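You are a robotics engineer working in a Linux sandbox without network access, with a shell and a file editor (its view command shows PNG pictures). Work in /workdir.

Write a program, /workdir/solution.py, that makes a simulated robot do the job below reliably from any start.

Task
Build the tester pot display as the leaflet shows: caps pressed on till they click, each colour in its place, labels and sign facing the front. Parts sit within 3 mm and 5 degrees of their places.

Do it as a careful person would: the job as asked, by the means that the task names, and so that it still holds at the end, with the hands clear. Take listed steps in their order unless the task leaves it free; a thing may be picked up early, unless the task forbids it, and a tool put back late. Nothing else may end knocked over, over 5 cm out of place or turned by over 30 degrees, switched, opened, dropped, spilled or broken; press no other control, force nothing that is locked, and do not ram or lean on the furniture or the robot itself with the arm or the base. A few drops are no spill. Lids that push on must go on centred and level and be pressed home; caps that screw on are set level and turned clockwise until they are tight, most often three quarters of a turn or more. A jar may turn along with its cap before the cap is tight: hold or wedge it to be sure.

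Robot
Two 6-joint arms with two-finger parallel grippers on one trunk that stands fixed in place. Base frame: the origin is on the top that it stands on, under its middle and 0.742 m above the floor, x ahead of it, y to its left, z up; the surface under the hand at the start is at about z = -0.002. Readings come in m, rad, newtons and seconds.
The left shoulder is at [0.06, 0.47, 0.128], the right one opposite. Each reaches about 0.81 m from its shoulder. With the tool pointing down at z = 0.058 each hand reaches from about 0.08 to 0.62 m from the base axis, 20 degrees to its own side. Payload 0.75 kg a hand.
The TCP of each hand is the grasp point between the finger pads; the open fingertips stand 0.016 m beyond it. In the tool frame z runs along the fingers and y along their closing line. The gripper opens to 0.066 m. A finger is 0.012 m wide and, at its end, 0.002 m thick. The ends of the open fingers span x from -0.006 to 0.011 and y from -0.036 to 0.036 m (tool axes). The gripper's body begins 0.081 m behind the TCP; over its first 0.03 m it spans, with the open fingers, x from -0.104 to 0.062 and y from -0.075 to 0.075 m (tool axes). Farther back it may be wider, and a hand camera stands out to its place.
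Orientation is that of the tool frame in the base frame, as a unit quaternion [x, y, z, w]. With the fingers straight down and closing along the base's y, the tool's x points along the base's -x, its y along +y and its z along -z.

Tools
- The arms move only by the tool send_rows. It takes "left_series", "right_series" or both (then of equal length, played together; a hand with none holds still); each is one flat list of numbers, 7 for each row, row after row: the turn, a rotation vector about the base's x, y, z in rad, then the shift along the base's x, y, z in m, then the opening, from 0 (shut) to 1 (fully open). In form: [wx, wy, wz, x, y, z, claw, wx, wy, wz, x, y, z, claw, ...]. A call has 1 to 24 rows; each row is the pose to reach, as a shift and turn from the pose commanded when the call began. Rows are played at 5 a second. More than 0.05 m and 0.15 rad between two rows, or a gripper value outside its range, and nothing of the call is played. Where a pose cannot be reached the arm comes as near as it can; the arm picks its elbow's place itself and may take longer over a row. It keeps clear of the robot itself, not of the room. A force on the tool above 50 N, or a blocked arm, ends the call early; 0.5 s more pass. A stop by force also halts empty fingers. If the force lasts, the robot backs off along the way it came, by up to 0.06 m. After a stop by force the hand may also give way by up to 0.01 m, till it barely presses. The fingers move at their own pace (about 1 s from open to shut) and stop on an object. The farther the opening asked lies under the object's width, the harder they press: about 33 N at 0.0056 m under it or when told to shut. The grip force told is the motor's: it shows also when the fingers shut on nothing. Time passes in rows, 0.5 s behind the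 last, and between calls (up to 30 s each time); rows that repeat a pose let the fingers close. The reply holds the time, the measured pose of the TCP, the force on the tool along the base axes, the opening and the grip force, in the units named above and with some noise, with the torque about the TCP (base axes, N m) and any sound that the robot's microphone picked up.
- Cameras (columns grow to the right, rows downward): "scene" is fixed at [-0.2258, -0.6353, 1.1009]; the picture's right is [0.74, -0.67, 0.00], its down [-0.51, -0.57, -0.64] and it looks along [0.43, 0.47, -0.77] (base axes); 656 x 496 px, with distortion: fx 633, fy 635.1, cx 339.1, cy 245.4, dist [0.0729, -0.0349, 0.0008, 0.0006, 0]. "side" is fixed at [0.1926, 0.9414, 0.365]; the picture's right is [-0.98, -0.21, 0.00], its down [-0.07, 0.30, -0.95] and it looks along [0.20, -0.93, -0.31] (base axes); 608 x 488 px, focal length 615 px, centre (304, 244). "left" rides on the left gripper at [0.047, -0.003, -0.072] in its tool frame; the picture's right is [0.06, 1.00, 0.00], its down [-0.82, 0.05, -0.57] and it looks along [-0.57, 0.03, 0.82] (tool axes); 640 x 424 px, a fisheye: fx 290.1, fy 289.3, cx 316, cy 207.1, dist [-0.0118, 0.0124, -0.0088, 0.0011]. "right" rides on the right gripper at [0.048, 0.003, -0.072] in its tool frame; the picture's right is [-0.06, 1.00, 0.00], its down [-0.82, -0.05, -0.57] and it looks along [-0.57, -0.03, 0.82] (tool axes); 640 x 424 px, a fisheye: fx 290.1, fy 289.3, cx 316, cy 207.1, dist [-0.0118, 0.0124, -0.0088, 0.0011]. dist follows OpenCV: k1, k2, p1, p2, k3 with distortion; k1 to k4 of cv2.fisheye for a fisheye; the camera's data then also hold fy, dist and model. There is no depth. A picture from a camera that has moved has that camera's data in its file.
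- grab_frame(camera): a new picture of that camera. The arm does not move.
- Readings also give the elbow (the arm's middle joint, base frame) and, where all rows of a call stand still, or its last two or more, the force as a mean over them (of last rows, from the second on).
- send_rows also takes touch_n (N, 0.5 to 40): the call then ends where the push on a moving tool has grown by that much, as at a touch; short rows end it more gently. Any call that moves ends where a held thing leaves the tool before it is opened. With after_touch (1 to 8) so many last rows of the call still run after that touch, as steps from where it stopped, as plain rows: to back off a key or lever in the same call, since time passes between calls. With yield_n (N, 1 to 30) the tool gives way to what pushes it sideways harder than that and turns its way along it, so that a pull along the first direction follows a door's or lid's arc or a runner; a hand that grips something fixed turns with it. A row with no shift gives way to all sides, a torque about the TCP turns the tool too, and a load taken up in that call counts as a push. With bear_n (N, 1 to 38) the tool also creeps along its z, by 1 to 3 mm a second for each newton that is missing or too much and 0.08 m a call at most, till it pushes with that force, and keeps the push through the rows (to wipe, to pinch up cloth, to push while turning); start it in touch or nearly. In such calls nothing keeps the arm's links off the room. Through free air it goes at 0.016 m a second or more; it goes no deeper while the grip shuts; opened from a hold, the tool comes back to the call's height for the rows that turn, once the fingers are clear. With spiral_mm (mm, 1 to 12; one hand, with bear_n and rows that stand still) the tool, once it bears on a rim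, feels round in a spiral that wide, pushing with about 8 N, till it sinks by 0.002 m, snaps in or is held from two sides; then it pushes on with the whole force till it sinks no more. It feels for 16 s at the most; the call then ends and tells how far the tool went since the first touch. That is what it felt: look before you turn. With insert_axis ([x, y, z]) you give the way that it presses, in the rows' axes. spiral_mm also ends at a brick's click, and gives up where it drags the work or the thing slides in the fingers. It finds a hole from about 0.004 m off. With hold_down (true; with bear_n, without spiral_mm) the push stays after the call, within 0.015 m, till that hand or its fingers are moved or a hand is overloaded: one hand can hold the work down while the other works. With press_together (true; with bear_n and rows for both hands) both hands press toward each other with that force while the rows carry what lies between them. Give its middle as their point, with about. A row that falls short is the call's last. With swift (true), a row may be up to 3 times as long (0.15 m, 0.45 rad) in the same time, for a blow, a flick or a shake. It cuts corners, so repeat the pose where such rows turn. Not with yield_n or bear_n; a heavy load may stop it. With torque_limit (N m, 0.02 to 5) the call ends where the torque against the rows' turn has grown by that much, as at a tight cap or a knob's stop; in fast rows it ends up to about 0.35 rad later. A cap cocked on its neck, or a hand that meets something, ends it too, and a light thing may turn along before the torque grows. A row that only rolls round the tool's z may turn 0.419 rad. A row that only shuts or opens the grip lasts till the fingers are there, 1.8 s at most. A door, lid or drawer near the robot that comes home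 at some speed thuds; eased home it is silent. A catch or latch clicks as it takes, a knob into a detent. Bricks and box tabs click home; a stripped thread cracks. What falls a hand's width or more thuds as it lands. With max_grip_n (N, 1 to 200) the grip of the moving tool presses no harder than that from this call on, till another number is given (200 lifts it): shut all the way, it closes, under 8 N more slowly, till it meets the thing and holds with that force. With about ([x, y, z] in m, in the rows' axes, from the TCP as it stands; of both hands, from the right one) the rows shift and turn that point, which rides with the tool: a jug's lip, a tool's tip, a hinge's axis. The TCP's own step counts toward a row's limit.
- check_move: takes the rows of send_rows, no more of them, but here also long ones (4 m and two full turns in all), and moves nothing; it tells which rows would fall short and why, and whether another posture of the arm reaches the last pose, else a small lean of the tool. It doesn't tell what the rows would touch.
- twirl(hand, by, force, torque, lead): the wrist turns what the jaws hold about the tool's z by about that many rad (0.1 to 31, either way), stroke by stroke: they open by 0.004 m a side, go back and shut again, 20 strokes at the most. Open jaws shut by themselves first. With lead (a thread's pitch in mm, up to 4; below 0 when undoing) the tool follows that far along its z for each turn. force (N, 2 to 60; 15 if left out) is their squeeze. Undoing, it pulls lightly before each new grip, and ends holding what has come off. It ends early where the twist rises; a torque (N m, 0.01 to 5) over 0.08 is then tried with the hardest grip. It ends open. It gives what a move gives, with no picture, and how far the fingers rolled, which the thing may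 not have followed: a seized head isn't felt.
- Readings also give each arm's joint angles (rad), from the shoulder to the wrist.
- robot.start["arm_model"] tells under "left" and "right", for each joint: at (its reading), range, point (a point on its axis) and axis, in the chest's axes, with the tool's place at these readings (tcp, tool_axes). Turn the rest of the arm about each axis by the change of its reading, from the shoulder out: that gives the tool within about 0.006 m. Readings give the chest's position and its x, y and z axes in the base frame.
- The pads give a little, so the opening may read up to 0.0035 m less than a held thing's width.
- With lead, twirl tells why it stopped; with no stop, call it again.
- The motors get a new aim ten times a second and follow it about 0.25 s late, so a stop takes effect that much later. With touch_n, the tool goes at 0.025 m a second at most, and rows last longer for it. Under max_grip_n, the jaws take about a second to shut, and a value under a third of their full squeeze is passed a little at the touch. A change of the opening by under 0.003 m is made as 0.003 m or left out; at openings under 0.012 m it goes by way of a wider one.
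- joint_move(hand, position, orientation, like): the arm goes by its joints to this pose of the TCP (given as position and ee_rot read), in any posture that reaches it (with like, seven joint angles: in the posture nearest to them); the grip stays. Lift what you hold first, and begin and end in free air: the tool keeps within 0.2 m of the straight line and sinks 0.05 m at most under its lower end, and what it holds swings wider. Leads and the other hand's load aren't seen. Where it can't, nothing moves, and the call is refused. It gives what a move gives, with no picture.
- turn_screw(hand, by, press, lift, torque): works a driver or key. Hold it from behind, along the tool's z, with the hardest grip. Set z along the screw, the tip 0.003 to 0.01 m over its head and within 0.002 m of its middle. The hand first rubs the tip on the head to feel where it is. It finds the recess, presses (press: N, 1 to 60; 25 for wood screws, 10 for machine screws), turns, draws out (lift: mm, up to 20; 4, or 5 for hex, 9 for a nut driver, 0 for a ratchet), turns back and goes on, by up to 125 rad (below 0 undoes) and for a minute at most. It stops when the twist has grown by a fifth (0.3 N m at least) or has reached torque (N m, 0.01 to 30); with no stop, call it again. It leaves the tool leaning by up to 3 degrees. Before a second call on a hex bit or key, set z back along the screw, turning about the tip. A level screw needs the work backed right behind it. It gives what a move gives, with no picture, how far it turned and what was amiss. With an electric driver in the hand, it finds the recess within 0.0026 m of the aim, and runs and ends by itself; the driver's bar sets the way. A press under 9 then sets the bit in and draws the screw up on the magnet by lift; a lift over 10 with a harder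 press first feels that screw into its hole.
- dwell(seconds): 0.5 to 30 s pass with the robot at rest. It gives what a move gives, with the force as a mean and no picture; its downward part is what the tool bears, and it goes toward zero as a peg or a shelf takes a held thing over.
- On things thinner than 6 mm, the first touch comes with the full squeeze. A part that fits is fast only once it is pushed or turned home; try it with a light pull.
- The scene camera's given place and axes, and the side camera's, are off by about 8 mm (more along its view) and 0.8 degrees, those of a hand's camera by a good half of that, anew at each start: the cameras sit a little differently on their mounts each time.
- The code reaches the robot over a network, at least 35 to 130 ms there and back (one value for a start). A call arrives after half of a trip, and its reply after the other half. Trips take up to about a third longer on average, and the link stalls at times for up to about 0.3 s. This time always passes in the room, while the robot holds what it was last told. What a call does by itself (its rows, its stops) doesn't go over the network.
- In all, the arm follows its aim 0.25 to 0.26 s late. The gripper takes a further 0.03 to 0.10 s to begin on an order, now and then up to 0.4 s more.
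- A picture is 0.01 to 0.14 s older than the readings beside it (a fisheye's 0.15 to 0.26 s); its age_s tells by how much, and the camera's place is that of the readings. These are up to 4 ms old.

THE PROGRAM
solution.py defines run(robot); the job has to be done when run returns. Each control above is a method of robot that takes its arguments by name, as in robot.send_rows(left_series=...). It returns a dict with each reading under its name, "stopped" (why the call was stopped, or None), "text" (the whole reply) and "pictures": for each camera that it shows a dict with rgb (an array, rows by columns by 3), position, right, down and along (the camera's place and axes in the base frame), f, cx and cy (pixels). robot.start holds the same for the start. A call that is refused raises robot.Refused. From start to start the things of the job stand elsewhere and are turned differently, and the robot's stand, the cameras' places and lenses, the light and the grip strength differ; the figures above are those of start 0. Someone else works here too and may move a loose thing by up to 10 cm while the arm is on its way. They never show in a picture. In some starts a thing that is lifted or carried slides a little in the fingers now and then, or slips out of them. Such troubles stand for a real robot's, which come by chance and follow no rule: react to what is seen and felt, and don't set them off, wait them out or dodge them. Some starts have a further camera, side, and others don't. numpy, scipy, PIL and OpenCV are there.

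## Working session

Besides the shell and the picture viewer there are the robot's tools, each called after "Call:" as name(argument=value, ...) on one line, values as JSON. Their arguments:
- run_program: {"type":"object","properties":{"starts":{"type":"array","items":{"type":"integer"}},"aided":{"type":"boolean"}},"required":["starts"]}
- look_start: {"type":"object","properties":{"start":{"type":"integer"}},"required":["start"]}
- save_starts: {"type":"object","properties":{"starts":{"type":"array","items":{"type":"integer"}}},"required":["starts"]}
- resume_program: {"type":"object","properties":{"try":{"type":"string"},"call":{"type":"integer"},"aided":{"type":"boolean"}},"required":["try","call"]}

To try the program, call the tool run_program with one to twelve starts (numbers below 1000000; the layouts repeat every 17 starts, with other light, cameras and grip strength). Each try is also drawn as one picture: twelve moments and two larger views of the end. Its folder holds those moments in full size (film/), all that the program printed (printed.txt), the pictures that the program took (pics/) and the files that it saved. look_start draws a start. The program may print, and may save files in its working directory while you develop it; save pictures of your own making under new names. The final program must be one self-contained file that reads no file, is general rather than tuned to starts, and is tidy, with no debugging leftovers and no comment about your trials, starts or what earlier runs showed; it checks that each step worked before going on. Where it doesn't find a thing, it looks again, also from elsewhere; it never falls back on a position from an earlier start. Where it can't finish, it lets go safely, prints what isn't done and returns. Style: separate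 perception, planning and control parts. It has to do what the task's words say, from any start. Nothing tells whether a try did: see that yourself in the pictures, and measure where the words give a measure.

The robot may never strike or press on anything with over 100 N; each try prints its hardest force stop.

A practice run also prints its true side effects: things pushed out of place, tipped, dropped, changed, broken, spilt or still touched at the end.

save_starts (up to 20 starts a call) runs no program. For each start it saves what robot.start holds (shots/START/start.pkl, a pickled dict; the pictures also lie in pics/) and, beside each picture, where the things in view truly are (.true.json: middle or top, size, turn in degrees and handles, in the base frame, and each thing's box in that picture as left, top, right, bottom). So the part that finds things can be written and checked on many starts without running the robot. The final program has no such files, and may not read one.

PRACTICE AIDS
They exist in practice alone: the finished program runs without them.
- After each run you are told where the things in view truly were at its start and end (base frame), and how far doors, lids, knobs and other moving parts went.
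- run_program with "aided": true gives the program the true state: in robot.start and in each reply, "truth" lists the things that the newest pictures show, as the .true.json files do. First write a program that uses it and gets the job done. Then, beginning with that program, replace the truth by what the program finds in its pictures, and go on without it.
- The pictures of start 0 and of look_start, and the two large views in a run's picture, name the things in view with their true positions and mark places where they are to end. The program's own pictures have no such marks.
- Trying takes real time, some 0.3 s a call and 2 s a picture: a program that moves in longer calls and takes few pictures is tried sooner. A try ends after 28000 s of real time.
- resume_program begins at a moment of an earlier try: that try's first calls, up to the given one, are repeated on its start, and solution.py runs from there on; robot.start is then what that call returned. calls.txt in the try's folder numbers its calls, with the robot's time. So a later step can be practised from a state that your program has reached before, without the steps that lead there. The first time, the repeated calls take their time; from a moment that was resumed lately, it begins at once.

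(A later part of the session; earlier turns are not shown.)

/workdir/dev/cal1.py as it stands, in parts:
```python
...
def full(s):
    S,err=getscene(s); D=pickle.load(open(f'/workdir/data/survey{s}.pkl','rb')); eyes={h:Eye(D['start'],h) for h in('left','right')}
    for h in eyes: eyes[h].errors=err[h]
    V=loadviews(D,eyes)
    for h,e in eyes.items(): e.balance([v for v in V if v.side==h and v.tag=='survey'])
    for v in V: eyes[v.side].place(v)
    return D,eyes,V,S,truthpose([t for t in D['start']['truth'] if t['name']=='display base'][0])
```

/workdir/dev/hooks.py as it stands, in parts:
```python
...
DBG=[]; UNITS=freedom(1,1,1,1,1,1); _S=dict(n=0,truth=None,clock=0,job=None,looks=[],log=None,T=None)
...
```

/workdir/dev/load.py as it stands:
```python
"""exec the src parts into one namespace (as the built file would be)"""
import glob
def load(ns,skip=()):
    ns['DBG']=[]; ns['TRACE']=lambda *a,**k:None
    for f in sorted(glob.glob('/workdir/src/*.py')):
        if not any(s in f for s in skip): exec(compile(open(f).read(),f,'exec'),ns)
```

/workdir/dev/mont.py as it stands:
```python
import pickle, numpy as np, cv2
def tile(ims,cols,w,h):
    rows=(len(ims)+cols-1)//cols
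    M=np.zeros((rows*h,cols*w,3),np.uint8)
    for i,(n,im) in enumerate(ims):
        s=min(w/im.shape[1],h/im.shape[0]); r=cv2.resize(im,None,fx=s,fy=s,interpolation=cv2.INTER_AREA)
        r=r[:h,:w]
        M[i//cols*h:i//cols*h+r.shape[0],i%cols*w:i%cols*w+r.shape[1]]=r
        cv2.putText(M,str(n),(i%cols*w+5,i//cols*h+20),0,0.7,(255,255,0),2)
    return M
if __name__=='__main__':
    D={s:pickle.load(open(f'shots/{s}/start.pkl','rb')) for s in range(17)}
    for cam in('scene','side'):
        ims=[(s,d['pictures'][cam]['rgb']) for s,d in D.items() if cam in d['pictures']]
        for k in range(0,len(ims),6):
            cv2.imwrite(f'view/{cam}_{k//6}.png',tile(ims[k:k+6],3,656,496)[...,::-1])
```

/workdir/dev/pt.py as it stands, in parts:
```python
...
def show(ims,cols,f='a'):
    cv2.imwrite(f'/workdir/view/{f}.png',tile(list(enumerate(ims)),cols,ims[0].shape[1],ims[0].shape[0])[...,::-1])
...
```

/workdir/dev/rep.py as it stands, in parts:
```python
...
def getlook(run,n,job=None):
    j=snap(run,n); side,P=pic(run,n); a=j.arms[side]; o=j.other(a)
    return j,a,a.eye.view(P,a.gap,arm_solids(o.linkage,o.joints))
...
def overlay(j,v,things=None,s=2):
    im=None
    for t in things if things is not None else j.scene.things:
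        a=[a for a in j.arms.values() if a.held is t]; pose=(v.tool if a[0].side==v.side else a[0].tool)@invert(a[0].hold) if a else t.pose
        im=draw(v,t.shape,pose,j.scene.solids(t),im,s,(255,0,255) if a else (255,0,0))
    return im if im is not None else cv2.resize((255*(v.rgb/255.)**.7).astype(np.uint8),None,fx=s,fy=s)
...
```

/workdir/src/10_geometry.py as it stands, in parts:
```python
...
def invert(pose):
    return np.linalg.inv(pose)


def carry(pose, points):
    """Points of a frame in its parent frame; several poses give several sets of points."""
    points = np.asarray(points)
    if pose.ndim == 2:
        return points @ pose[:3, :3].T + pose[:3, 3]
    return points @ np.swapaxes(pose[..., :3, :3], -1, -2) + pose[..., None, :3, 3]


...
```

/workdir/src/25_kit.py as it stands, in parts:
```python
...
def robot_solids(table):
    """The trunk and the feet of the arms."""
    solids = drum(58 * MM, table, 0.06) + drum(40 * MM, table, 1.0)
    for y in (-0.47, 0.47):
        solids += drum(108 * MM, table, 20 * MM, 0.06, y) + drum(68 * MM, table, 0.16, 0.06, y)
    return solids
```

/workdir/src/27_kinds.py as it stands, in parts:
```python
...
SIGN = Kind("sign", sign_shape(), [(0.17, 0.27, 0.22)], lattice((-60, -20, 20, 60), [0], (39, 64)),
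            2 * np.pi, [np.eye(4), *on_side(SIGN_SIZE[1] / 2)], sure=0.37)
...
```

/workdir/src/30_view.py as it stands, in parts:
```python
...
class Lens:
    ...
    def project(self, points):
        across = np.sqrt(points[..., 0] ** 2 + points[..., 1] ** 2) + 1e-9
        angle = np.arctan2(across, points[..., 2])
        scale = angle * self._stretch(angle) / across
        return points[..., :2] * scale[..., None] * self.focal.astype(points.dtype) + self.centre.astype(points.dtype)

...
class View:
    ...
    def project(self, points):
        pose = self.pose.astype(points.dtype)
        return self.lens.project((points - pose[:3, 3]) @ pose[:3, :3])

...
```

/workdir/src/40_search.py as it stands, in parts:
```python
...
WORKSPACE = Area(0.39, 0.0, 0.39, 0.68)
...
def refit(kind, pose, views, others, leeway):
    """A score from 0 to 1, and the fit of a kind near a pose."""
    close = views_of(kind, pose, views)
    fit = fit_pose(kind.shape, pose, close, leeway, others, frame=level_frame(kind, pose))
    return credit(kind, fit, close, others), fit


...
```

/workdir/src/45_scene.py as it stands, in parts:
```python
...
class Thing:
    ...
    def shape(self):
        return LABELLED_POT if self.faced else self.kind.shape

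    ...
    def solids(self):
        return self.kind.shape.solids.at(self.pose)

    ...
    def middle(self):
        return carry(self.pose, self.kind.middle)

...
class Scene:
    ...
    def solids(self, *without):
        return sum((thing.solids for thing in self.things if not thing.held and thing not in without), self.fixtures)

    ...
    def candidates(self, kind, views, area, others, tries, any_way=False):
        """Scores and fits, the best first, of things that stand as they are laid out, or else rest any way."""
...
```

```bash
cd /workdir && grep -n "STEP sign" -A60 runs/fake2/trace.txt | cut -c1-190 | head -60
```

```text
29:63 75s STEP sign right 3.1   tilt 11
30-67 81s   track sign score 0.49 (0.82 0.58 0.26) moved [0.1 -0.0 -0.0 -0.0 0.0 -0.0]
31-71 84s   track sign score 0.51 (0.82 0.59 0.27) moved [-0.5 0.0 -0.0 -0.0 0.0 0.0]
32-73 86s   gap 2.8 hold off [-0.4 -0.1 -0.6 0.2 0.1 -0.2]
33-83 101s   display 0.78 250 [-1.3 0.1 -0.2 -0.0 -0.2 0.0] [0.7 0.4 0.5]
34-83 101s   support 0.74 49 [0.0 -0.1 -0.2 0.0 -0.0 0.1]
35-83 101s   display 0.79 345 [0.7 0.3 -0.0 0.0 -0.0 -0.1] [0.5 0.5 0.3]
36-83 101s   support 0.84 280 [0.1 -0.0 -0.0 -0.0 0.0 0.0]
37-83 101s   front 0.79 0.79 138 [-1.6 -0.0 -0.3 -0.0 -0.2 0.0] [-1.6 -0.0 -0.3 -0.0 -0.2 0.0]
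38-83 101s   held 0.38 42 [-0.0 -0.4 0.0 -0.1 0.0 0.1]
39-89 105s   display 0.71 249 [-0.8 0.2 -0.5 -0.1 -0.2 -0.0] [0.7 0.4 0.5]
40-89 105s   support 0.45 43 [0.0 0.0 -0.0 0.0 0.0 0.0]
41-89 105s   display 0.79 345 [0.9 0.5 -0.0 0.0 -0.0 -0.0] [0.5 0.5 0.3]
42-89 105s   support 0.84 280 [0.1 0.0 -0.0 -0.0 0.0 0.0]
43-89 105s   front 0.75 0.75 134 [-0.1 -0.0 -0.2 -0.0 0.2 0.0] [-0.1 -0.0 -0.2 -0.0 0.2 0.0]
44-89 105s   held 0.38 42 [-0.0 -0.4 0.0 -0.1 0.0 0.1]
45-90 105s   lower [-3.1 -0.3 29.3 -3.5 -0.1 18.1] [0.0]
46-91 106s   lower [-3.3 -0.4 25.5 -3.7 0.2 14.3] [0.0]
47-92 107s   lower [-3.2 -0.0 22.2 -3.6 0.2 11.0] [0.0]
48-93 108s   lower [-3.5 -0.2 18.0 -3.9 0.4 7.0] [0.0]
49-94 109s   lower [1.9 -0.1 14.6 1.5 -0.2 4.1] [0.0]
50-95 109s   lower [2.1 0.0 11.3 1.7 0.2 0.8] [0.0]
51-96 110s   lower [0.6 0.1 6.1 0.3 -0.0 -2.6] [0.0]
52-97 111s   lower [0.1 0.2 -0.5 0.1 0.3 -3.6] [0.0]
53-101 112s   front 0.76 0.76 72 [-0.5 -0.0 -0.2 -0.0 0.3 0.0] [-0.5 -0.0 -0.2 -0.0 0.3 0.0]
54-101 112s   held 0.37 42 [-0.0 -0.4 0.0 -0.1 0.0 0.1]
55-101 112s   height [-0.3 -4.3]
56-107 117s   display 0.73 381 [-0.0 0.4 -0.2 -0.0 -0.1 -0.1] [0.6 0.4 0.4]
57-107 117s   misfit sign 0.20 56 [0.0 0.5 -0.1 -1.3 0.4 -3.1] 6.1
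58-117 131s   display 0.69 792 [0.5 0.2 -0.0 -0.1 0.0 0.1] [0.3 0.3 0.3]
59-117 131s   misfit sign 0.26 143 [0.5 0.9 0.8 -0.4 -0.1 -0.1] 1.7
60-117 131s SETBACK the sign is not where it was
61-119 133s snapshot cpu 10
62-132 151s   traces sign 0.29 [378.4 -211.9 -4.4] 1 0.29 [573.7 -112.7 115.9] 1 0.26 [571.8 -112.6 185.6] 178
63-145 168s   traces sign 0.15 [390.3 -211.7 15.4] 2 0.14 [352.8 -233.7 -0.5] 1 0.13 [382.5 -245.6 14.8] 6
64-159 187s   traces sign
65-173 208s   traces sign 0.08 [338.4 -158.0 67.3] 90
66-185 225s   traces sign 0.20 [357.3 -218.2 -6.3] 2 0.13 [357.3 -212.8 -7.6] 2 0.11 [378.6 -250.9 2.6] 2
67-197 242s   traces sign 0.22 [360.4 -223.0 -7.5] 4 0.16 [363.4 -236.3 -0.8] 2 0.13 [383.3 -226.1 3.5] 6
68-209 258s   traces sign 0.10 [372.7 -253.1 -0.2] 1 0.10 [392.2 -248.0 1.6] 4 0.10 [371.5 -254.5 1.5] 4
69-223 281s   traces sign 0.16 [373.2 -193.8 -2.1] 2 0.14 [388.1 -206.0 -7.6] 7 0.12 [424.4 -190.9 -6.6] 1
70-238 305s   traces sign 0.12 [360.3 -253.8 -6.9] 1 0.10 [371.8 -254.0 1.0] 3 0.09 [349.5 -333.7 19.0] 91
71-254 333s   traces sign 0.14 [388.1 -206.0 -7.6] 7 0.14 [371.8 -193.7 5.4] 2 0.14 [373.7 -195.7 -1.5] 1
72-267 351s   traces sign 0.07 [368.5 -219.3 182.0] 8
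73-279 366s   traces sign 0.07 [368.5 -219.3 182.0] 8
74-291 382s   traces sign 0.07 [368.5 -219.3 182.0] 8
75-304 400s   traces sign 0.07 [368.5 -219.3 182.0] 8
76-304 400s   traces sign 0.20 [379.2 -221.5 -2.9] 1 0.15 [363.9 -235.7 -0.9] 2 0.12 [351.5 -231.7 -2.8] 1
77-320 428s   traces sign 0.16 [402.2 -209.4 -1.6] 2 0.15 [383.7 -218.9 -3.1] 2 0.15 [386.6 -217.6 4.2] 2
78-320 428s SETBACK the sign was not found
79-322 429s snapshot cpu 124
80-335 448s   traces sign 0.29 [573.0 -113.0 116.4] 1 0.28 [378.2 -211.9 -4.4] 1 0.26 [573.8 -111.3 186.8] 178
81-349 470s   traces sign -0.02 [563.3 -101.9 117.0] 8
82-364 496s   traces sign 0.18 [386.1 -212.8 -1.3] 5 0.17 [353.1 -208.2 -2.7] 0 0.14 [374.5 -204.0 -1.7] 1
83-378 521s   traces sign 0.14 [388.3 -233.0 3.0] 4 0.14 [357.7 -216.9 1.5] 1 0.13 [403.3 -282.3 64.6] 92
84-391 540s   traces sign 0.13 [371.8 -222.9 5.7] 1 0.12 [366.6 -240.4 -2.2] 1 0.10 [372.6 -253.0 2.4] 2
85-403 557s   traces sign 0.14 [363.4 -236.2 -0.8] 2 0.11 [346.8 -220.6 -4.8] 1 0.10 [368.4 -245.5 16.5] 2
86-415 573s   traces sign 0.11 [372.2 -252.0 -0.2] 2 0.10 [350.1 -257.4 -6.7] 0 0.10 [360.9 -255.7 -0.7] 2
87-429 596s   traces sign 0.14 [372.6 -193.9 -2.1] 2 0.13 [399.2 -195.2 -7.1] 1 0.11 [421.0 -194.0 -6.0] 1
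88-444 620s   traces sign 0.12 [360.0 -253.9 -7.0] 1 0.11 [372.8 -252.1 -0.2] 2 0.10 [360.9 -255.7 -0.7] 2
```

```bash
cd /workdir/dev && cat > sg2.py <<'EOF'
from cal1 import *
import pt; pt._fmt=str
for s in map(int,sys.argv[1:]):
    D,eyes,V,S0,T=full(s); B=S0.base.pose
    u=[u for u in D['start']['truth'] if u['name'].startswith('sign') and 'stand' not in u['name']]
    S0.things=[t for t in S0.things if t.name in('base','leaflet','cup','arch','long shelf','short shelf') or t.kind.name=='pot']; S0.fixtures=robot_solids(0)
    out=[]
    for g in(0.15,0):
        SIGN.shape.grazing=g
        for sc,f in S0.candidates(SIGN,V,WORKSPACE,S0.solids(),8)[:3]:
            refit(SIGN,f.pose,V,S0.solids(),S0.STANDING)
            out.append('%.2f/%.0f'%(sc,np.linalg.norm(carry(B@invert(T),u[0]['centre'])-carry(f.pose,SIGN.middle))*1e3 if u else -1)+('(%.2f %.2f %.2f)'%tuple(pt.DBG[-1]) if len(out)%4==0 else ''))
        out.append('|')
    print(s,*out,flush=True)
EOF
(python sg2.py 0 1 2 3 4 5 6 7 8 & python sg2.py 9 10 11 12 13 14 15 16; wait) 2>&1 | sort -n | tail -30
```

```text
0 0.57/629(0.73 0.45 0.54) 0.27/629 0.20/605 | 0.57/629(0.73 0.45 0.54) 0.27/629 0.20/605 |
1 0.46/617(0.74 0.43 0.35) 0.28/617 0.25/593 | 0.46/617(0.74 0.43 0.35) 0.28/617 0.24/593 |
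2 0.54/604(0.76 0.39 0.61) 0.28/595 0.25/605 | 0.54/604(0.76 0.38 0.60) 0.27/595 0.25/606 |
3 0.57/624(0.76 0.43 0.52) 0.27/624 0.24/644 | 0.57/624(0.75 0.43 0.52) 0.27/624 0.23/646 |
4 0.54/633(0.74 0.40 0.65) 0.33/630 0.24/674 | 0.54/633(0.74 0.40 0.65) 0.33/630 0.23/648 |
5 0.57/657(0.78 0.42 0.53) 0.28/658 0.25/652 | 0.57/657(0.78 0.42 0.53) 0.28/657 0.23/651 |
6 0.51/657(0.70 0.45 0.43) 0.28/657 0.22/683 | 0.51/657(0.70 0.45 0.43) 0.29/658 0.21/682 |
7 0.45/640(0.76 0.41 0.35) 0.27/639 0.19/620 | 0.45/640(0.76 0.41 0.34) 0.27/640 0.18/620 |
8 0.40/672(0.73 0.43 0.26) 0.27/672 0.20/657 | 0.33/672(0.61 0.38 0.20) 0.27/672 0.22/687 |
9 0.52/618(0.71 0.46 0.43) 0.29/618 0.23/592 | 0.52/618(0.71 0.46 0.43) 0.29/618 0.23/589 |
10 0.53/631(0.71 0.40 0.53) 0.30/631 0.22/616 | 0.53/631(0.71 0.40 0.53) 0.30/631 0.22/674 |
11 0.51/649(0.73 0.40 0.45) 0.29/646 0.19/627 | 0.51/649(0.73 0.40 0.45) 0.29/646 0.18/626 |
12 0.59/627(0.75 0.46 0.70) 0.32/627 0.24/666 | 0.59/627(0.75 0.46 0.70) 0.31/627 0.23/667 |
13 0.49/658(0.74 0.43 0.39) 0.28/659 0.20/643 | 0.49/658(0.74 0.43 0.39) 0.28/659 0.20/641 |
14 0.54/640(0.73 0.40 0.69) 0.32/636 0.22/597 | 0.54/640(0.73 0.40 0.69) 0.32/637 0.22/597 |
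15 0.57/627(0.74 0.44 0.50) 0.27/627 0.21/591 | 0.57/627(0.74 0.44 0.50) 0.27/627 0.21/649 |
16 0.45/672(0.72 0.44 0.36) 0.29/672 0.24/692 | 0.45/672(0.72 0.44 0.36) 0.29/672 0.23/693 |
```

```bash
cd /workdir && cat src/48_leaflet.py src/50_grips.py && grep -h "STEP sign" -A32 runs/033_start10/trace.txt | grep -E "lower|height" | cut -c1-150
```

```text
# ======================================================================================
# The leaflet's steps
# ======================================================================================

SIGN_SLANT = 4 * DEG


@dataclass(eq=False)
class Step:
    """A part's seat on the base, the part that carries it, and how far it goes in."""
    name: str
    kind: Kind
    seat: np.ndarray
    support: str
    depth: float
    rest: np.ndarray = field(default_factory=lambda: np.eye(4))

    @property
    def feet(self):
        """The points of the part that first meet its seat."""
        half = {SHELVES["long shelf"]: SHORT_SOCKET[0], SIGN: SIGN_SIZE[0] / 2}.get(self.kind, LONG_SOCKET[0])
        return np.zeros((1, 3)) if self.kind.period == 0 else np.array([[-half, 0, 0], [half, 0, 0]])

    def way_in(self, seat, level, shoulder):
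        """The part's pose at a height above its seat. The sign goes in corner first, then along to the slot's end."""
        if self.support != "arch":
            return seat @ shift(z=level)
        levels, toward_arm = np.array([0, 5.3, 10, 13]) * MM, np.copysign(1, carry(invert(seat), shoulder)[0])
        return (seat @ shift(toward_arm * np.interp(level, levels, [0, 2, 2, -3.5]) * MM, 0, level)
                @ turn(1, toward_arm * np.interp(level, levels, [0, 1, 1, 1]) * SIGN_SLANT))

    @property
    def play(self):
        """How far to the side to feel for the seat, where the part does not go in."""
        return {SIGN: 0.8 * MM, POT: 3 * MM}.get(self.kind, 1.8 * MM)

    @property
    def pushes(self):
        """How often to push on where the part stalls; the sign has no chamfer that would lead it in."""
        return 2 if self.kind is SIGN else 3


def leaflet_steps():
    def pots(names, y, z, support):
        return [Step(name, POT, shift(x, y, z - RECESS_DEPTH), support, RECESS_DEPTH)
                for name, x in zip(names, row_of(len(names)))]

    def pair(kind, socket, z, support, depth):
        return [Step(kind.name, kind, shift(side * socket[0], socket[1], z), support, depth) for side in (-1, 1)]

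    def single(kind, y, z, support, depth):
        return [Step(kind.name, kind, shift(0, y, z), support, depth)]

    names, foot = list(PAINTS), BASE_SIZE[2] - SOCKET_DEPTH
    low, high = (foot + shoulder + SHELF_THICKNESS for shoulder, _ in POST_SIZES.values())
    short_peg, long_peg = (height - shoulder for shoulder, height in POST_SIZES.values())
    return (pots(names[:4], FRONT_ROW, BASE_SIZE[2], "base")
            + pair(POSTS["short post"], SHORT_SOCKET, foot, "base", SOCKET_DEPTH)
            + single(SHELVES["long shelf"], SHORT_SOCKET[1], low - SHELF_THICKNESS, "base", short_peg)
            + pair(CAP, SHORT_SOCKET, low, "long shelf", short_peg - SHELF_THICKNESS)
            + pots(names[4:7], SHORT_SOCKET[1], low, "long shelf")
            + pair(POSTS["long post"], LONG_SOCKET, foot, "base", SOCKET_DEPTH)
            + single(SHELVES["short shelf"], LONG_SOCKET[1], high - SHELF_THICKNESS, "base", long_peg)
            + pots(names[7:], LONG_SOCKET[1], high, "short shelf")
            + single(ARCH, LONG_SOCKET[1], high, "short shelf", long_peg - SHELF_THICKNESS)
            + single(SIGN, LONG_SOCKET[1], high + ARCH_HEIGHT - SLOT_DEPTH, "arch",
                     SLOT_DEPTH + SIGN_SLANT * SIGN_SIZE[0] / 2))


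# ======================================================================================
# Planning: the hand's room and the ways to hold each kind of thing
# ======================================================================================

def finger_points(gap):
    """Points on the edges of both fingers, in the tool frame."""
    depth = np.array([16.4, 10, 3, -5, -14, -24, -35])
    back = 14 - depth
    inner, outer = np.maximum(0.1 * back + 0.2, 0), np.maximum(2.7 + 0.44 * back, 2)
    near, far = 8.9 + 0.2 * back, -2.2 - 0.36 * back
    points = np.vstack([np.c_[x, y, depth] for x in (near, far) for y in (inner, outer)]
                       + [np.c_[(near + far) / 2, outer, depth]]) * MM + [0, gap / 2, 0]
    return np.r_[points, points * [1, -1, 1]]


def hand_balls(gap):
    """Centres and radii of balls that cover the rest of the hand, in the tool frame."""
    half = gap / 2 / MM
    pairs = [(14, half + 19, -52, 17), (-12, half + 19, -50, 15), (-20, half + 22, -70, 17), (8, half + 26, -74, 16),
             (-12, 58, -98, 19), (12, 58, -98, 19), (0, 24, -101, 21), (-92, 11, -103, 19), (-66, 11, -103, 20),
             (-84, 8, -130, 21), (0, 28, -135, 28), (48, 6, -86, 16)]
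    balls = np.array([(x, side * y, z, radius) for x, y, z, radius in pairs for side in (-1, 1)]
                     + [(0, 0, -101, 21), (-36, 0, -112, 26), (28, 0, -108, 22), (0, 0, -170, 34)]) * MM
    return balls[:, :3], balls[:, 3]


class Grips:
    """The holds on a kind that keep the hand's body off it. Each row has those that its symmetry makes alike."""

    def __init__(self, kind, width, alike, options):
        self.kind, self.width = kind, width
        self.open_gap, self.narrow_gap = (min(width + room, FULL_GAP) for room in (18 * MM, 10 * MM))
        self.symmetries = turn(2, np.arange(alike) * 2 * np.pi / alike)
        poses, costs = (np.array(column) for column in zip(*options))
        centres, radii = hand_balls(width)
        clear = kind.shape.solids.clearances(carry(poses, centres), radii) > 3 * MM
        self.holds, self.costs = self.symmetries @ poses[clear, None], costs[clear]

    def settled(self, hold):
        """A hold as it is once the thing is lifted: the thin sign lies flat between the pads."""
        if self.kind is not SIGN:
            return hold
        pads = hold @ shift(*PADS) * [[1, 0, 1, 1], [0, 1, 0, 0], [1, 0, 1, 1], [0, 0, 0, 1]]
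        across, along = unit(pads[..., :3, 1]), unit(pads[..., :3, 2])
        pads[..., :3, :3] = np.stack([np.cross(across, along), across, along], -1)
        return pads @ shift(*-PADS)


def holds(spots, tilts, ways=(0,), slants=(0,)):
    """Tool poses in a thing's frame, each with a cost, for spots (x, z, cost) in millimetres and angles in degrees."""
    spots = [(side * x, z, cost) for x, z, cost in spots for side in ((-1, 1) if x else (1,))]
    return [(shift(x * MM, 0, z * MM) @ turn(2, way * DEG) @ turn(1, -tilt * DEG) @ turn(0, slant * DEG)
             @ DOWNWARD @ shift(*-PADS), cost + min((tilt / 70) ** 2, 2) + 0.6 * abs(slant))
            for (x, z, cost), tilt, way, slant in itertools.product(spots, tilts, ways, slants)]


def both_ways(*values):
    return sorted({sign * value for value in values for sign in (-1, 1)})


ABOVE, ASIDE, BELOW = both_ways(0, 10, 20, 30, 42, 55), both_ways(70, 90, 110) + [-125, 145], [-160, 160, 180]
GRIPS = {grips.kind: grips for grips in (
    Grips(POT, 42 * MM, 1, holds([(0, 45, 0)], ABOVE + ASIDE, range(0, 360, 12))
          + holds([(0, 10, 1)], ASIDE + BELOW, range(0, 360, 45))),
    Grips(CAP, 2 * CAP_RADIUS, 30, holds([(0, 12.5, 0)], ABOVE) + holds([(0, 9, 0)], ASIDE)),
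    Grips(ARCH, ARCH_WIDTH, 2, holds([(0, 74, 0), (25, 74, 0.8), (50, 74, 2.5)], ABOVE + both_ways(70))
          + holds([(73, 15, 5), (73, 42, 5)], both_ways(70, 90, 110), [90])),
    Grips(SIGN, SIGN_SIZE[1], 1, holds([(0, 57, 0), (30, 57, 0.5), (60, 57, 1.5)], ABOVE + both_ways(70, 90),
                                       (0, 180), both_ways(0, 4, 8))),
    *(Grips(kind, SHELF_WIDTH, 2, holds([(0, 11, 0), (20, 11, 1.2), (40, 11, 4)], ABOVE)
            + holds([(20, 1, 0), (40, 1, 1)], BELOW)) for kind in SHELVES.values()),
    *(Grips(POSTS[name], 2 * POST_RADIUS, 30, holds([(0, top / MM - 8, 0), (0, top / MM - 18, 0.2)], ABOVE + ASIDE)
            + holds([(0, 8, 0.3), (0, 0.45 * top / MM, 0.3)], ASIDE))
      for name, (top, _) in POST_SIZES.items()))}
900 1167s   lower [-3.7 0.5 29.9 -4.1 0.9 19.1] [3.8]
901 1168s   lower [-3.8 0.3 25.4 -4.2 0.8 14.7] [3.1]
902 1168s   lower [-2.9 -0.2 23.5 -3.3 0.0 12.9] [3.3]
903 1169s   lower [-3.2 -0.6 20.7 -3.6 0.2 9.7] [3.1]
904 1170s   lower [-0.4 -0.8 16.8 -0.8 -0.3 6.0] [1.1]
905 1171s   lower [2.5 0.2 13.2 2.1 0.2 2.2] [2.3]
906 1172s   lower [1.7 -0.5 11.5 1.3 -0.3 0.5] [3.7]
907 1172s   lower [1.6 0.3 8.3 1.3 0.8 0.5] [1.2]
908 1173s   lower [-0.5 -0.8 3.0 -0.6 -0.4 -1.9] [7.5]
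912 1175s   height [0.7 -0.2]
```

Call:
run_program(starts=[4,8,11,12,13,14,15,16], aided=true)

```text
start 4: the program ran to its end; ended at 1389 s after 1005 calls; force stops 0; side effects: none; picture: runs/035_start4/film.png
truly, at the start (base frame, m): display base middle [0.391, -0.112, 0.009], turned -75.0 degrees; short post middle [0.568, -0.555, 0.035], turned 172.0 degrees; short post middle [0.119, -0.307, 0.035], turned 75.0 degrees; long post middle [0.507, -0.522, 0.067], turned -86.0 degrees; long post middle [0.566, -0.518, 0.067], turned -86.0 degrees; long shelf middle [0.147, -0.157, 0.001], turned -120.0 degrees; short shelf middle [0.403, -0.35, 0.001], turned 5.0 degrees; sign arch middle [0.471, 0.179, 0.044], turned -84.0 degrees; header sign middle [0.674, -0.42, 0.036], turned -101.0 degrees; red tester pot middle [0.325, 0.167, 0.022], turned -75.0 degrees; orange tester pot middle [0.391, 0.245, 0.022], turned -127.0 degrees; yellow tester pot middle [0.251, 0.076, 0.022], turned -15.0 degrees; green tester pot middle [0.316, 0.243, 0.022], turned -110.0 degrees; teal tester pot middle [0.236, 0.226, 0.022], turned -47.0 degrees; blue tester pot middle [0.409, 0.085, 0.022], turned -117.0 degrees; purple tester pot middle [0.167, 0.097, 0.022], turned -38.0 degrees
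truly, at the end (base frame, m): display base middle [0.391, -0.112, 0.009], turned -75.0 degrees; short post middle [0.421, -0.213, 0.045], turned -120.0 degrees; short post middle [0.367, -0.01, 0.045], turned -36.0 degrees; long post middle [0.437, -0.025, 0.072], turned 3.0 degrees; long post middle [0.474, -0.166, 0.072], turned -81.0 degrees; long shelf middle [0.394, -0.111, 0.067], turned -75.0 degrees; short shelf middle [0.456, -0.095, 0.117], turned -75.0 degrees; sign arch middle [0.456, -0.096, 0.162], turned -76.0 degrees; header sign middle [0.456, -0.096, 0.225], turned -75.0 degrees; red tester pot middle [0.308, -0.035, 0.042], turned -77.0 degrees; orange tester pot middle [0.325, -0.097, 0.042], turned -76.0 degrees; yellow tester pot middle [0.341, -0.158, 0.042], turned -75.0 degrees; green tester pot middle [0.356, -0.219, 0.042], turned -76.0 degrees; teal tester pot middle [0.379, -0.05, 0.092], turned -76.0 degrees; blue tester pot middle [0.394, -0.11, 0.092], turned -76.0 degrees; purple tester pot middle [0.409, -0.174, 0.092], turned -76.0 degrees
The display is built.
cpu 106

start 8: the program ran to its end; ended at 1570 s after 1112 calls; force stops 0; side effects: none; picture: runs/035_start8/film.png
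truly, at the start (base frame, m): display base middle [0.327, 0.04, 0.013], turned 3.0 degrees; short post middle [0.149, -0.264, 0.039], turned -29.0 degrees; short post middle [0.466, -0.501, 0.039], turned -89.0 degrees; long post middle [0.359, -0.38, 0.071], turned -91.0 degrees; long post middle [0.419, -0.381, 0.071], turned -91.0 degrees; long shelf middle [0.278, -0.153, 0.005], turned 6.0 degrees; short shelf middle [0.273, -0.27, 0.005], turned -14.0 degrees; sign arch middle [0.524, 0.285, 0.048], turned -96.0 degrees; header sign middle [0.523, -0.388, 0.04], turned -96.0 degrees; red tester pot middle [0.349, 0.309, 0.026], turned 92.0 degrees; orange tester pot middle [0.463, 0.37, 0.026], turned -22.0 degrees; yellow tester pot middle [0.14, 0.172, 0.026], turned -58.0 degrees; green tester pot middle [0.381, 0.396, 0.026], turned -100.0 degrees; teal tester pot middle [0.196, 0.293, 0.026], turned -62.0 degrees; blue tester pot middle [0.454, 0.184, 0.026], turned -123.0 degrees; purple tester pot middle [0.278, 0.293, 0.026], turned -97.0 degrees
truly, at the end (base frame, m): display base middle [0.327, 0.04, 0.013], turned 3.0 degrees; short post middle [0.222, 0.039, 0.048], turned -54.0 degrees; short post middle [0.432, 0.048, 0.048], turned 122.0 degrees; long post middle [0.251, 0.104, 0.076], turned -27.0 degrees; long post middle [0.397, 0.111, 0.076], turned 95.0 degrees; long shelf middle [0.327, 0.043, 0.071], turned -178.0 degrees; short shelf middle [0.325, 0.107, 0.121], turned -178.0 degrees; sign arch middle [0.324, 0.107, 0.166], turned -178.0 degrees; header sign middle [0.324, 0.107, 0.229], turned 2.0 degrees; red tester pot middle [0.233, -0.026, 0.046], turned 3.0 degrees; orange tester pot middle [0.297, -0.022, 0.046], turned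 3.0 degrees; yellow tester pot middle [0.361, -0.02, 0.046], turned 3.0 degrees; green tester pot middle [0.426, -0.016, 0.046], turned 3.0 degrees; teal tester pot middle [0.263, 0.04, 0.096], turned 3.0 degrees; blue tester pot middle [0.328, 0.042, 0.096], turned 2.0 degrees; purple tester pot middle [0.392, 0.046, 0.096], turned 1.0 degrees
Setback: the red is not where it was.
Setback: the right arm was stopped: stopped in row 1 (right hand): the held thing left the tool; the commanded pose is now the measured one.
The display is built.
cpu 76

start 11: the program ran to its end; ended at 1344 s after 1009 calls; force stops 0; side effects: none; picture: runs/035_start11/film.png
truly, at the start (base frame, m): display base middle [0.405, -0.1, 0.004], turned -95.0 degrees; short post middle [0.477, -0.468, 0.029], turned 144.0 degrees; short post middle [0.153, -0.056, 0.029], turned 91.0 degrees; long post middle [0.338, -0.471, 0.062], turned -93.0 degrees; long post middle [0.397, -0.474, 0.062], turned -93.0 degrees; long shelf middle [0.229, -0.272, -0.004], turned -6.0 degrees; short shelf middle [0.312, -0.358, -0.004], turned -3.0 degrees; sign arch middle [0.518, 0.181, 0.039], turned -94.0 degrees; header sign middle [0.577, -0.462, 0.031], turned -107.0 degrees; red tester pot middle [0.361, 0.188, 0.017], turned -71.0 degrees; orange tester pot middle [0.45, 0.284, 0.017], turned -101.0 degrees; yellow tester pot middle [0.186, 0.062, 0.017], turned -49.0 degrees; green tester pot middle [0.386, 0.266, 0.017], turned -104.0 degrees; teal tester pot middle [0.18, 0.287, 0.017], turned -63.0 degrees; blue tester pot middle [0.459, 0.115, 0.017], turned -11.0 degrees; purple tester pot middle [0.269, 0.137, 0.017], turned -96.0 degrees
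truly, at the end (base frame, m): display base middle [0.405, -0.1, 0.004], turned -95.0 degrees; short post middle [0.4, -0.204, 0.039], turned 145.0 degrees; short post middle [0.417, 0.005, 0.039], turned 116.0 degrees; long post middle [0.466, -0.178, 0.067], turned -101.0 degrees; long post middle [0.478, -0.033, 0.067], turned 115.0 degrees; long shelf middle [0.408, -0.1, 0.062], turned -95.0 degrees; short shelf middle [0.473, -0.105, 0.112], turned -95.0 degrees; sign arch middle [0.471, -0.106, 0.157], turned -95.0 degrees; header sign middle [0.471, -0.107, 0.22], turned -95.0 degrees; red tester pot middle [0.353, 0.001, 0.037], turned -96.0 degrees; orange tester pot middle [0.347, -0.062, 0.037], turned -96.0 degrees; yellow tester pot middle [0.342, -0.127, 0.037], turned -94.0 degrees; green tester pot middle [0.337, -0.189, 0.037], turned -102.0 degrees; teal tester pot middle [0.414, -0.036, 0.087], turned -96.0 degrees; blue tester pot middle [0.409, -0.099, 0.087], turned -96.0 degrees; purple tester pot middle [0.402, -0.163, 0.087], turned -96.0 degrees
The display is built.
cpu 66

start 12: the program ran to its end; ended at 1576 s after 1102 calls; force stops 0; side effects: none; picture: runs/035_start12/film.png
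truly, at the start (base frame, m): display base middle [0.337, -0.035, 0.008], turned -12.0 degrees; short post middle [0.229, -0.508, 0.034], turned -146.0 degrees; short post middle [0.254, -0.372, 0.016], turned -116.0 degrees; long post middle [0.374, -0.43, 0.066], turned -87.0 degrees; long post middle [0.434, -0.428, 0.066], turned -87.0 degrees; long shelf middle [0.298, -0.236, 0.0], turned -168.0 degrees; short shelf middle [0.315, -0.345, 0.0], turned 3.0 degrees; sign arch middle [0.463, 0.249, 0.043], turned -87.0 degrees; header sign middle [0.595, -0.362, 0.035], turned -83.0 degrees; red tester pot middle [0.303, 0.253, 0.021], turned -75.0 degrees; orange tester pot middle [0.397, 0.34, 0.021], turned -120.0 degrees; yellow tester pot middle [0.17, 0.134, 0.021], turned -91.0 degrees; green tester pot middle [0.317, 0.329, 0.021], turned -87.0 degrees; teal tester pot middle [0.096, 0.29, 0.021], turned -71.0 degrees; blue tester pot middle [0.395, 0.138, 0.021], turned -132.0 degrees; purple tester pot middle [0.191, 0.214, 0.021], turned 90.0 degrees
truly, at the end (base frame, m): display base middle [0.337, -0.035, 0.008], turned -12.0 degrees; short post middle [0.442, -0.053, 0.044], turned 154.0 degrees; short post middle [0.236, -0.01, 0.044], turned -110.0 degrees; long post middle [0.28, 0.046, 0.071], turned -29.0 degrees; long post middle [0.423, 0.015, 0.071], turned 139.0 degrees; long shelf middle [0.339, -0.032, 0.066], turned 168.0 degrees; short shelf middle [0.352, 0.031, 0.116], turned 168.0 degrees; sign arch middle [0.351, 0.031, 0.161], turned 168.0 degrees; header sign middle [0.35, 0.032, 0.224], turned -12.0 degrees; red tester pot middle [0.231, -0.074, 0.041], turned -11.0 degrees; orange tester pot middle [0.294, -0.087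, 0.041], turned -9.0 degrees; yellow tester pot middle [0.355, -0.101, 0.041], turned -11.0 degrees; green tester pot middle [0.419, -0.113, 0.041], turned -13.0 degrees; teal tester pot middle [0.277, -0.02, 0.091], turned -14.0 degrees; blue tester pot middle [0.34, -0.034, 0.091], turned -11.0 degrees; purple tester pot middle [0.402, -0.046, 0.091], turned -14.0 degrees
Setback: the red is not where it was.
The display is built.
cpu 115

start 13: the program ran to its end; ended at 1670 s after 1384 calls; force stops 0; side effects: none; picture: runs/035_start13/film.png
truly, at the start (base frame, m): display base middle [0.294, -0.026, 0.005], turned -19.0 degrees; short post middle [0.138, -0.356, 0.03], turned -108.0 degrees; short post middle [0.401, -0.524, 0.03], turned 30.0 degrees; long post middle [0.361, -0.425, 0.063], turned -92.0 degrees; long post middle [0.421, -0.427, 0.063], turned -92.0 degrees; long shelf middle [0.259, -0.23, -0.003], turned -12.0 degrees; short shelf middle [0.287, -0.336, -0.003], turned -4.0 degrees; sign arch middle [0.466, 0.251, 0.04], turned -90.0 degrees; header sign middle [0.57, -0.397, 0.032], turned -91.0 degrees; red tester pot middle [0.318, 0.243, 0.018], turned -68.0 degrees; orange tester pot middle [0.389, 0.331, 0.018], turned -119.0 degrees; yellow tester pot middle [0.203, 0.174, 0.018], turned -54.0 degrees; green tester pot middle [0.322, 0.314, 0.018], turned -101.0 degrees; teal tester pot middle [0.176, 0.325, 0.018], turned -56.0 degrees; blue tester pot middle [0.384, 0.154, 0.018], turned -113.0 degrees; purple tester pot middle [0.112, 0.22, 0.018], turned -115.0 degrees
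truly, at the end (base frame, m): display base middle [0.294, -0.026, 0.005], turned -19.0 degrees; short post middle [0.196, 0.011, 0.04], turned -175.0 degrees; short post middle [0.395, -0.056, 0.04], turned 120.0 degrees; long post middle [0.246, 0.061, 0.068], turned -24.0 degrees; long post middle [0.385, 0.014, 0.068], turned 120.0 degrees; long shelf middle [0.296, -0.023, 0.063], turned -19.0 degrees; short shelf middle [0.316, 0.038, 0.113], turned 161.0 degrees; sign arch middle [0.315, 0.037, 0.158], turned 161.0 degrees; header sign middle [0.315, 0.038, 0.221], turned -19.0 degrees; red tester pot middle [0.184, -0.053, 0.038], turned -20.0 degrees; orange tester pot middle [0.244, -0.073, 0.038], turned -19.0 degrees; yellow tester pot middle [0.305, -0.093, 0.038], turned -19.0 degrees; green tester pot middle [0.366, -0.116, 0.038], turned -20.0 degrees; teal tester pot middle [0.236, -0.003, 0.088], turned -21.0 degrees; blue tester pot middle [0.297, -0.023, 0.088], turned -20.0 degrees; purple tester pot middle [0.357, -0.045, 0.088], turned -18.0 degrees
Setback: the sign does not sit right.
Setback: the sign does not go into its place.
Setback: the sign does not go into its place.
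The display is built.
cpu 76

start 14: the program ran to its end; ended at 1457 s after 1050 calls; force stops 0; side effects: none; picture: runs/035_start14/film.png
truly, at the start (base frame, m): display base middle [0.354, -0.161, 0.007], turned -161.0 degrees; short post middle [0.569, -0.519, 0.032], turned 19.0 degrees; short post middle [0.577, -0.564, 0.032], turned 139.0 degrees; long post middle [0.387, -0.525, 0.065], turned -78.0 degrees; long post middle [0.446, -0.513, 0.065], turned -78.0 degrees; long shelf middle [0.348, -0.334, -0.001], turned -172.0 degrees; short shelf middle [0.307, -0.439, -0.001], turned -6.0 degrees; sign arch middle [0.473, 0.164, 0.042], turned -84.0 degrees; header sign middle [0.648, -0.45, 0.034], turned -94.0 degrees; red tester pot middle [0.319, 0.148, 0.02], turned -55.0 degrees; orange tester pot middle [0.39, 0.231, 0.02], turned -107.0 degrees; yellow tester pot middle [0.239, 0.026, 0.02], turned -86.0 degrees; green tester pot middle [0.302, 0.224, 0.02], turned -101.0 degrees; teal tester pot middle [0.146, 0.12, 0.02], turned -73.0 degrees; blue tester pot middle [0.425, 0.03, 0.02], turned -160.0 degrees; purple tester pot middle [0.24, 0.127, 0.02], turned -39.0 degrees
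truly, at the end (base frame, m): display base middle [0.354, -0.161, 0.007], turned -161.0 degrees; short post middle [0.455, -0.13, 0.042], turned 62.0 degrees; short post middle [0.256, -0.197, 0.042], turned 146.0 degrees; long post middle [0.307, -0.247, 0.07], turned -24.0 degrees; long post middle [0.445, -0.201, 0.07], turned -36.0 degrees; long shelf middle [0.355, -0.163, 0.064], turned -161.0 degrees; short shelf middle [0.376, -0.224, 0.114], turned 19.0 degrees; sign arch middle [0.375, -0.225, 0.159], turned -161.0 degrees; header sign middle [0.374, -0.225, 0.222], turned -161.0 degrees; red tester pot middle [0.426, -0.072, 0.04], turned -162.0 degrees; orange tester pot middle [0.365, -0.093, 0.04], turned -161.0 degrees; yellow tester pot middle [0.306, -0.113, 0.04], turned -161.0 degrees; green tester pot middle [0.244, -0.134, 0.04], turned -161.0 degrees; teal tester pot middle [0.416, -0.143, 0.089], turned -162.0 degrees; blue tester pot middle [0.355, -0.163, 0.089], turned -163.0 degrees; purple tester pot middle [0.295, -0.185, 0.089], turned -162.0 degrees
Setback: the orange is not where it was.
The display is built.
cpu 68

start 15: the program ran to its end; ended at 1822 s after 1529 calls; force stops 0; side effects: none; picture: runs/035_start15/film.png
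truly, at the start (base frame, m): display base middle [0.391, 0.046, 0.008], turned 91.0 degrees; short post middle [0.141, -0.285, 0.033], turned -140.0 degrees; short post middle [0.2, -0.234, 0.033], turned -160.0 degrees; long post middle [0.37, -0.335, 0.066], turned -80.0 degrees; long post middle [0.429, -0.324, 0.066], turned -80.0 degrees; long shelf middle [0.356, -0.177, 0.0], turned 6.0 degrees; short shelf middle [0.155, 0.007, 0.0], turned -61.0 degrees; sign arch middle [0.511, 0.336, 0.043], turned -92.0 degrees; header sign middle [0.585, -0.287, 0.035], turned -101.0 degrees; red tester pot middle [0.369, 0.346, 0.021], turned -85.0 degrees; orange tester pot middle [0.44, 0.43, 0.021], turned -111.0 degrees; yellow tester pot middle [0.194, 0.169, 0.021], turned -78.0 degrees; green tester pot middle [0.352, 0.434, 0.021], turned -9.0 degrees; teal tester pot middle [0.136, 0.33, 0.021], turned -53.0 degrees; blue tester pot middle [0.425, 0.244, 0.021], turned -121.0 degrees; purple tester pot middle [0.268, 0.262, 0.021], turned -98.0 degrees
truly, at the end (base frame, m): display base middle [0.391, 0.046, 0.008], turned 91.0 degrees; short post middle [0.385, 0.151, 0.043], turned 47.0 degrees; short post middle [0.39, -0.059, 0.043], turned -117.0 degrees; long post middle [0.325, -0.029, 0.071], turned -81.0 degrees; long post middle [0.322, 0.117, 0.071], turned -48.0 degrees; long shelf middle [0.387, 0.046, 0.066], turned -89.0 degrees; short shelf middle [0.324, 0.043, 0.116], turned -89.0 degrees; sign arch middle [0.324, 0.044, 0.161], turned 92.0 degrees; header sign middle [0.324, 0.043, 0.224], turned 92.0 degrees; red tester pot middle [0.453, -0.049, 0.041], turned 90.0 degrees; orange tester pot middle [0.453, 0.014, 0.041], turned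 90.0 degrees; yellow tester pot middle [0.452, 0.079, 0.041], turned 91.0 degrees; green tester pot middle [0.45, 0.142, 0.041], turned 91.0 degrees; teal tester pot middle [0.388, -0.018, 0.091], turned 90.0 degrees; blue tester pot middle [0.387, 0.045, 0.091], turned 91.0 degrees; purple tester pot middle [0.385, 0.111, 0.091], turned 91.0 degrees
Setback: the sign does not go into its place.
Setback: the sign does not go into its place.
The display is built.
cpu 76

start 16: the program ran to its end; ended at 1360 s after 1054 calls; force stops 0; side effects: none; picture: runs/035_start16/film.png
truly, at the start (base frame, m): display base middle [0.364, 0.039, 0.012], turned -174.0 degrees; short post middle [0.401, -0.419, 0.037], turned 166.0 degrees; short post middle [0.611, -0.248, 0.037], turned -21.0 degrees; long post middle [0.368, -0.34, 0.07], turned -89.0 degrees; long post middle [0.428, -0.339, 0.07], turned -89.0 degrees; long shelf middle [0.176, -0.143, 0.004], turned 167.0 degrees; short shelf middle [0.092, -0.263, 0.004], turned -164.0 degrees; sign arch middle [0.482, 0.338, 0.047], turned -89.0 degrees; header sign middle [0.543, -0.331, 0.039], turned -93.0 degrees; red tester pot middle [0.322, 0.329, 0.025], turned -56.0 degrees; orange tester pot middle [0.419, 0.42, 0.025], turned -131.0 degrees; yellow tester pot middle [0.316, 0.192, 0.025], turned -96.0 degrees; green tester pot middle [0.306, 0.406, 0.025], turned -104.0 degrees; teal tester pot middle [0.143, 0.334, 0.025], turned -172.0 degrees; blue tester pot middle [0.406, 0.2, 0.025], turned -115.0 degrees; purple tester pot middle [0.16, 0.259, 0.025], turned -61.0 degrees
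truly, at the end (base frame, m): display base middle [0.364, 0.039, 0.012], turned -174.0 degrees; short post middle [0.26, 0.026, 0.047], turned 171.0 degrees; short post middle [0.469, 0.047, 0.047], turned 8.0 degrees; long post middle [0.298, -0.035, 0.075], turned -12.0 degrees; long post middle [0.443, -0.02, 0.075], turned -61.0 degrees; long shelf middle [0.364, 0.036, 0.07], turned 6.0 degrees; short shelf middle [0.37, -0.028, 0.12], turned 6.0 degrees; sign arch middle [0.37, -0.028, 0.165], turned 6.0 degrees; header sign middle [0.369, -0.028, 0.228], turned -174.0 degrees; red tester pot middle [0.453, 0.109, 0.045], turned -175.0 degrees; orange tester pot middle [0.39, 0.103, 0.045], turned -174.0 degrees; yellow tester pot middle [0.325, 0.097, 0.045], turned -175.0 degrees; green tester pot middle [0.263, 0.09, 0.045], turned -174.0 degrees; teal tester pot middle [0.428, 0.042, 0.095], turned -173.0 degrees; blue tester pot middle [0.364, 0.035, 0.095], turned -175.0 degrees; purple tester pot middle [0.3, 0.03, 0.095], turned -175.0 degrees
Setback: the pink is not where it was.
The display is built.
cpu 69
```

```bash
cd /workdir && ls runs/035_start11 && grep -n "label\|SETBACK" runs/035_start11/trace.txt | cut -c1-160; grep -n "STEP green" -A32 runs/035_start11/trace.txt | cut -c1-170 | head -60
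```

```text
calls.txt
film
film.png
lenses.pkl
pics
printed.txt
snap
solution.py
trace.txt
truth.pkl
79:355 534s   label red (red 37.06 7.36) 3 0.9 sd 0.7
80:355 534s   label orange (orange 54.19 13.89) -3 -3.9 sd 0.5
81:355 534s   label yellow (yellow 67.10 16.19) 0.0 0.1 sd 0.3
82:355 534s   label green (green 30.62 2.82) None 4.7 sd 0.8
104:402 595s   label orange (orange 66.42 9.83) 0.0 -1.1 sd 0.4
276:703 953s   label teal (teal 55.68 11.11) 0.0 -0.6 sd 0.5
277:703 953s   label blue (blue 55.11 12.20) -6 -1.9 sd 0.4
278:703 953s   label purple (purple 55.71 8.33) -3 -2.0 sd 0.4
388:904 1207s   label pink (pink 69.49 11.49) 0.0 -0.9 sd 0.5
389:904 1207s   label grey (grey 63.95 15.05) 0.0 -1.5 sd 0.5
57:304 464s STEP green left 2.5   tilt 42
58-310 474s   track green score 0.74 (0.83 0.65 0.64) moved [0.8 -0.1 0.2 0.2 -0.2 0.0]
59-314 478s   track green score 0.70 (0.77 0.63 0.64) moved [0.0 -0.1 0.3 0.1 -0.0 0.0]
60-317 482s   gap 39.9 hold off [-0.9 -0.4 -0.1 0.2 0.5 0.3]
61-324 493s   display 0.86 98 [0.6 0.2 0.1 0.1 -0.0 0.1] [0.3 0.3 0.4]
62-324 493s   held 0.83 0.83 69 [-0.8 -0.2 0.2 0.1 -0.4 -0.3] [-0.8 -0.2 0.2 0.1 -0.4 -0.4] 
63-328 496s   display 0.79 105 [-0.4 -0.2 0.2 0.1 0.1 -0.0] [0.3 0.3 0.4]
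64-328 496s   held 0.81 0.81 69 [0.0 -0.1 0.1 -0.0 -0.1 0.1] [0.0 -0.1 0.1 -0.0 -0.0 0.1] 
65-329 498s   lower [0.4 -0.5 12.3] [0.8]
66-330 498s   lower [-0.8 -0.3 6.9] [-0.3]
67-331 499s   lower [-0.3 -0.9 1.2] [-0.1]
68-332 500s   lower [-0.3 -0.1 0.6] [1.4]
69-334 501s   held 0.70 0.70 69 [0.1 -0.1 -0.1 -0.1 0.1 0.1] [0.1 -0.1 -0.0 -0.0 0.1 0.1] 
70-334 501s   height [0.1]
71-340 507s   display 0.87 116 [0.3 -0.4 -0.1 0.1 0.0 0.1] [0.4 0.4 0.5]
72-340 507s   misfit green 0.81 68 [-1.1 0.1 0.1 -0.3 -0.2 -0.0] 1.3
73-340 507s snapshot cpu 41
74-355 534s   display 0.77 508 [-0.1 0.3 0.2 0.0 0.1 -0.1] [0.2 0.2 0.2]
75-355 534s   misfit red 0.81 154 [-0.4 0.4 -0.3 -0.1 -0.1 -0.0] 0.8
76-355 534s   misfit orange 0.74 189 [1.0 -0.0 -0.1 0.0 -0.1 0.0] 1.0
77-355 534s   misfit yellow 0.79 183 [0.4 -0.5 -0.1 0.1 -0.2 0.0] 0.6
78-355 534s   misfit green 0.79 131 [-0.6 0.3 -0.3 -0.3 -0.2 -0.0] 1.1
79-355 534s   label red (red 37.06 7.36) 3 0.9 sd 0.7
80-355 534s   label orange (orange 54.19 13.89) -3 -3.9 sd 0.5
81-355 534s   label yellow (yellow 67.10 16.19) 0.0 0.1 sd 0.3
82-355 534s   label green (green 30.62 2.82) None 4.7 sd 0.8
83-355 534s snapshot cpu 42
84-355 534s STEP orange right 0.0   tilt 0
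85-360 544s   track orange score 0.80 (0.89 0.72 0.72) moved [1.3 0.4 0.1 -0.0 -0.2 -0.0]
86-364 548s   track orange score 0.78 (0.86 0.70 0.50) moved [0.3 -0.1 0.2 0.0 -0.3 0.0]
87-366 550s   gap 39.9 hold off [-0.0 0.5 1.2 0.0 -0.2 0.2]
88-372 556s   display 0.92 90 [0.1 0.3 0.2 -0.1 0.1 -0.0] [0.3 0.3 0.5]
89-372 556s   held 0.82 0.82 57 [0.1 0.1 0.0 -0.1 -0.1 0.0] [0.1 0.1 0.0 -0.1 -0.1 0.0] 
```

```bash
cd /workdir/dev && cat > lb.py <<'EOF'
"""lb.py RUN name n...: crops of a pot with label overlay"""
from rep import *
run,name=sys.argv[1:3]; ims=[]
for n in map(int,sys.argv[3:]):
    j,a,v=getlook(run,n); t=[t for t in j.scene.things if t.name==name][0]
    for th in ([],[t]):
        im=overlay(j,v,th,3); c=(v.project(t.middle[None])[0]*3).astype(int)
        ims.append(cv2.getRectSubPix(im,(300,300),tuple(map(float,c)))[::-1,::-1].copy())
show(ims[::2]+ims[1::2],len(ims)//2)
EOF
ls ../runs/035_start11/snap | sed -n '1,400p' | grep -E "look03[0-5]" | tr '\n' ' '; python lb.py 035_start11 green 310 344 350 355 2>&1 | tail -3
```

```text
look0304.pkl look0310.pkl look0314.pkl look0324.pkl look0328.pkl look0334.pkl look0340.pkl look0344.pkl look0350.pkl look0355.pkl 
```

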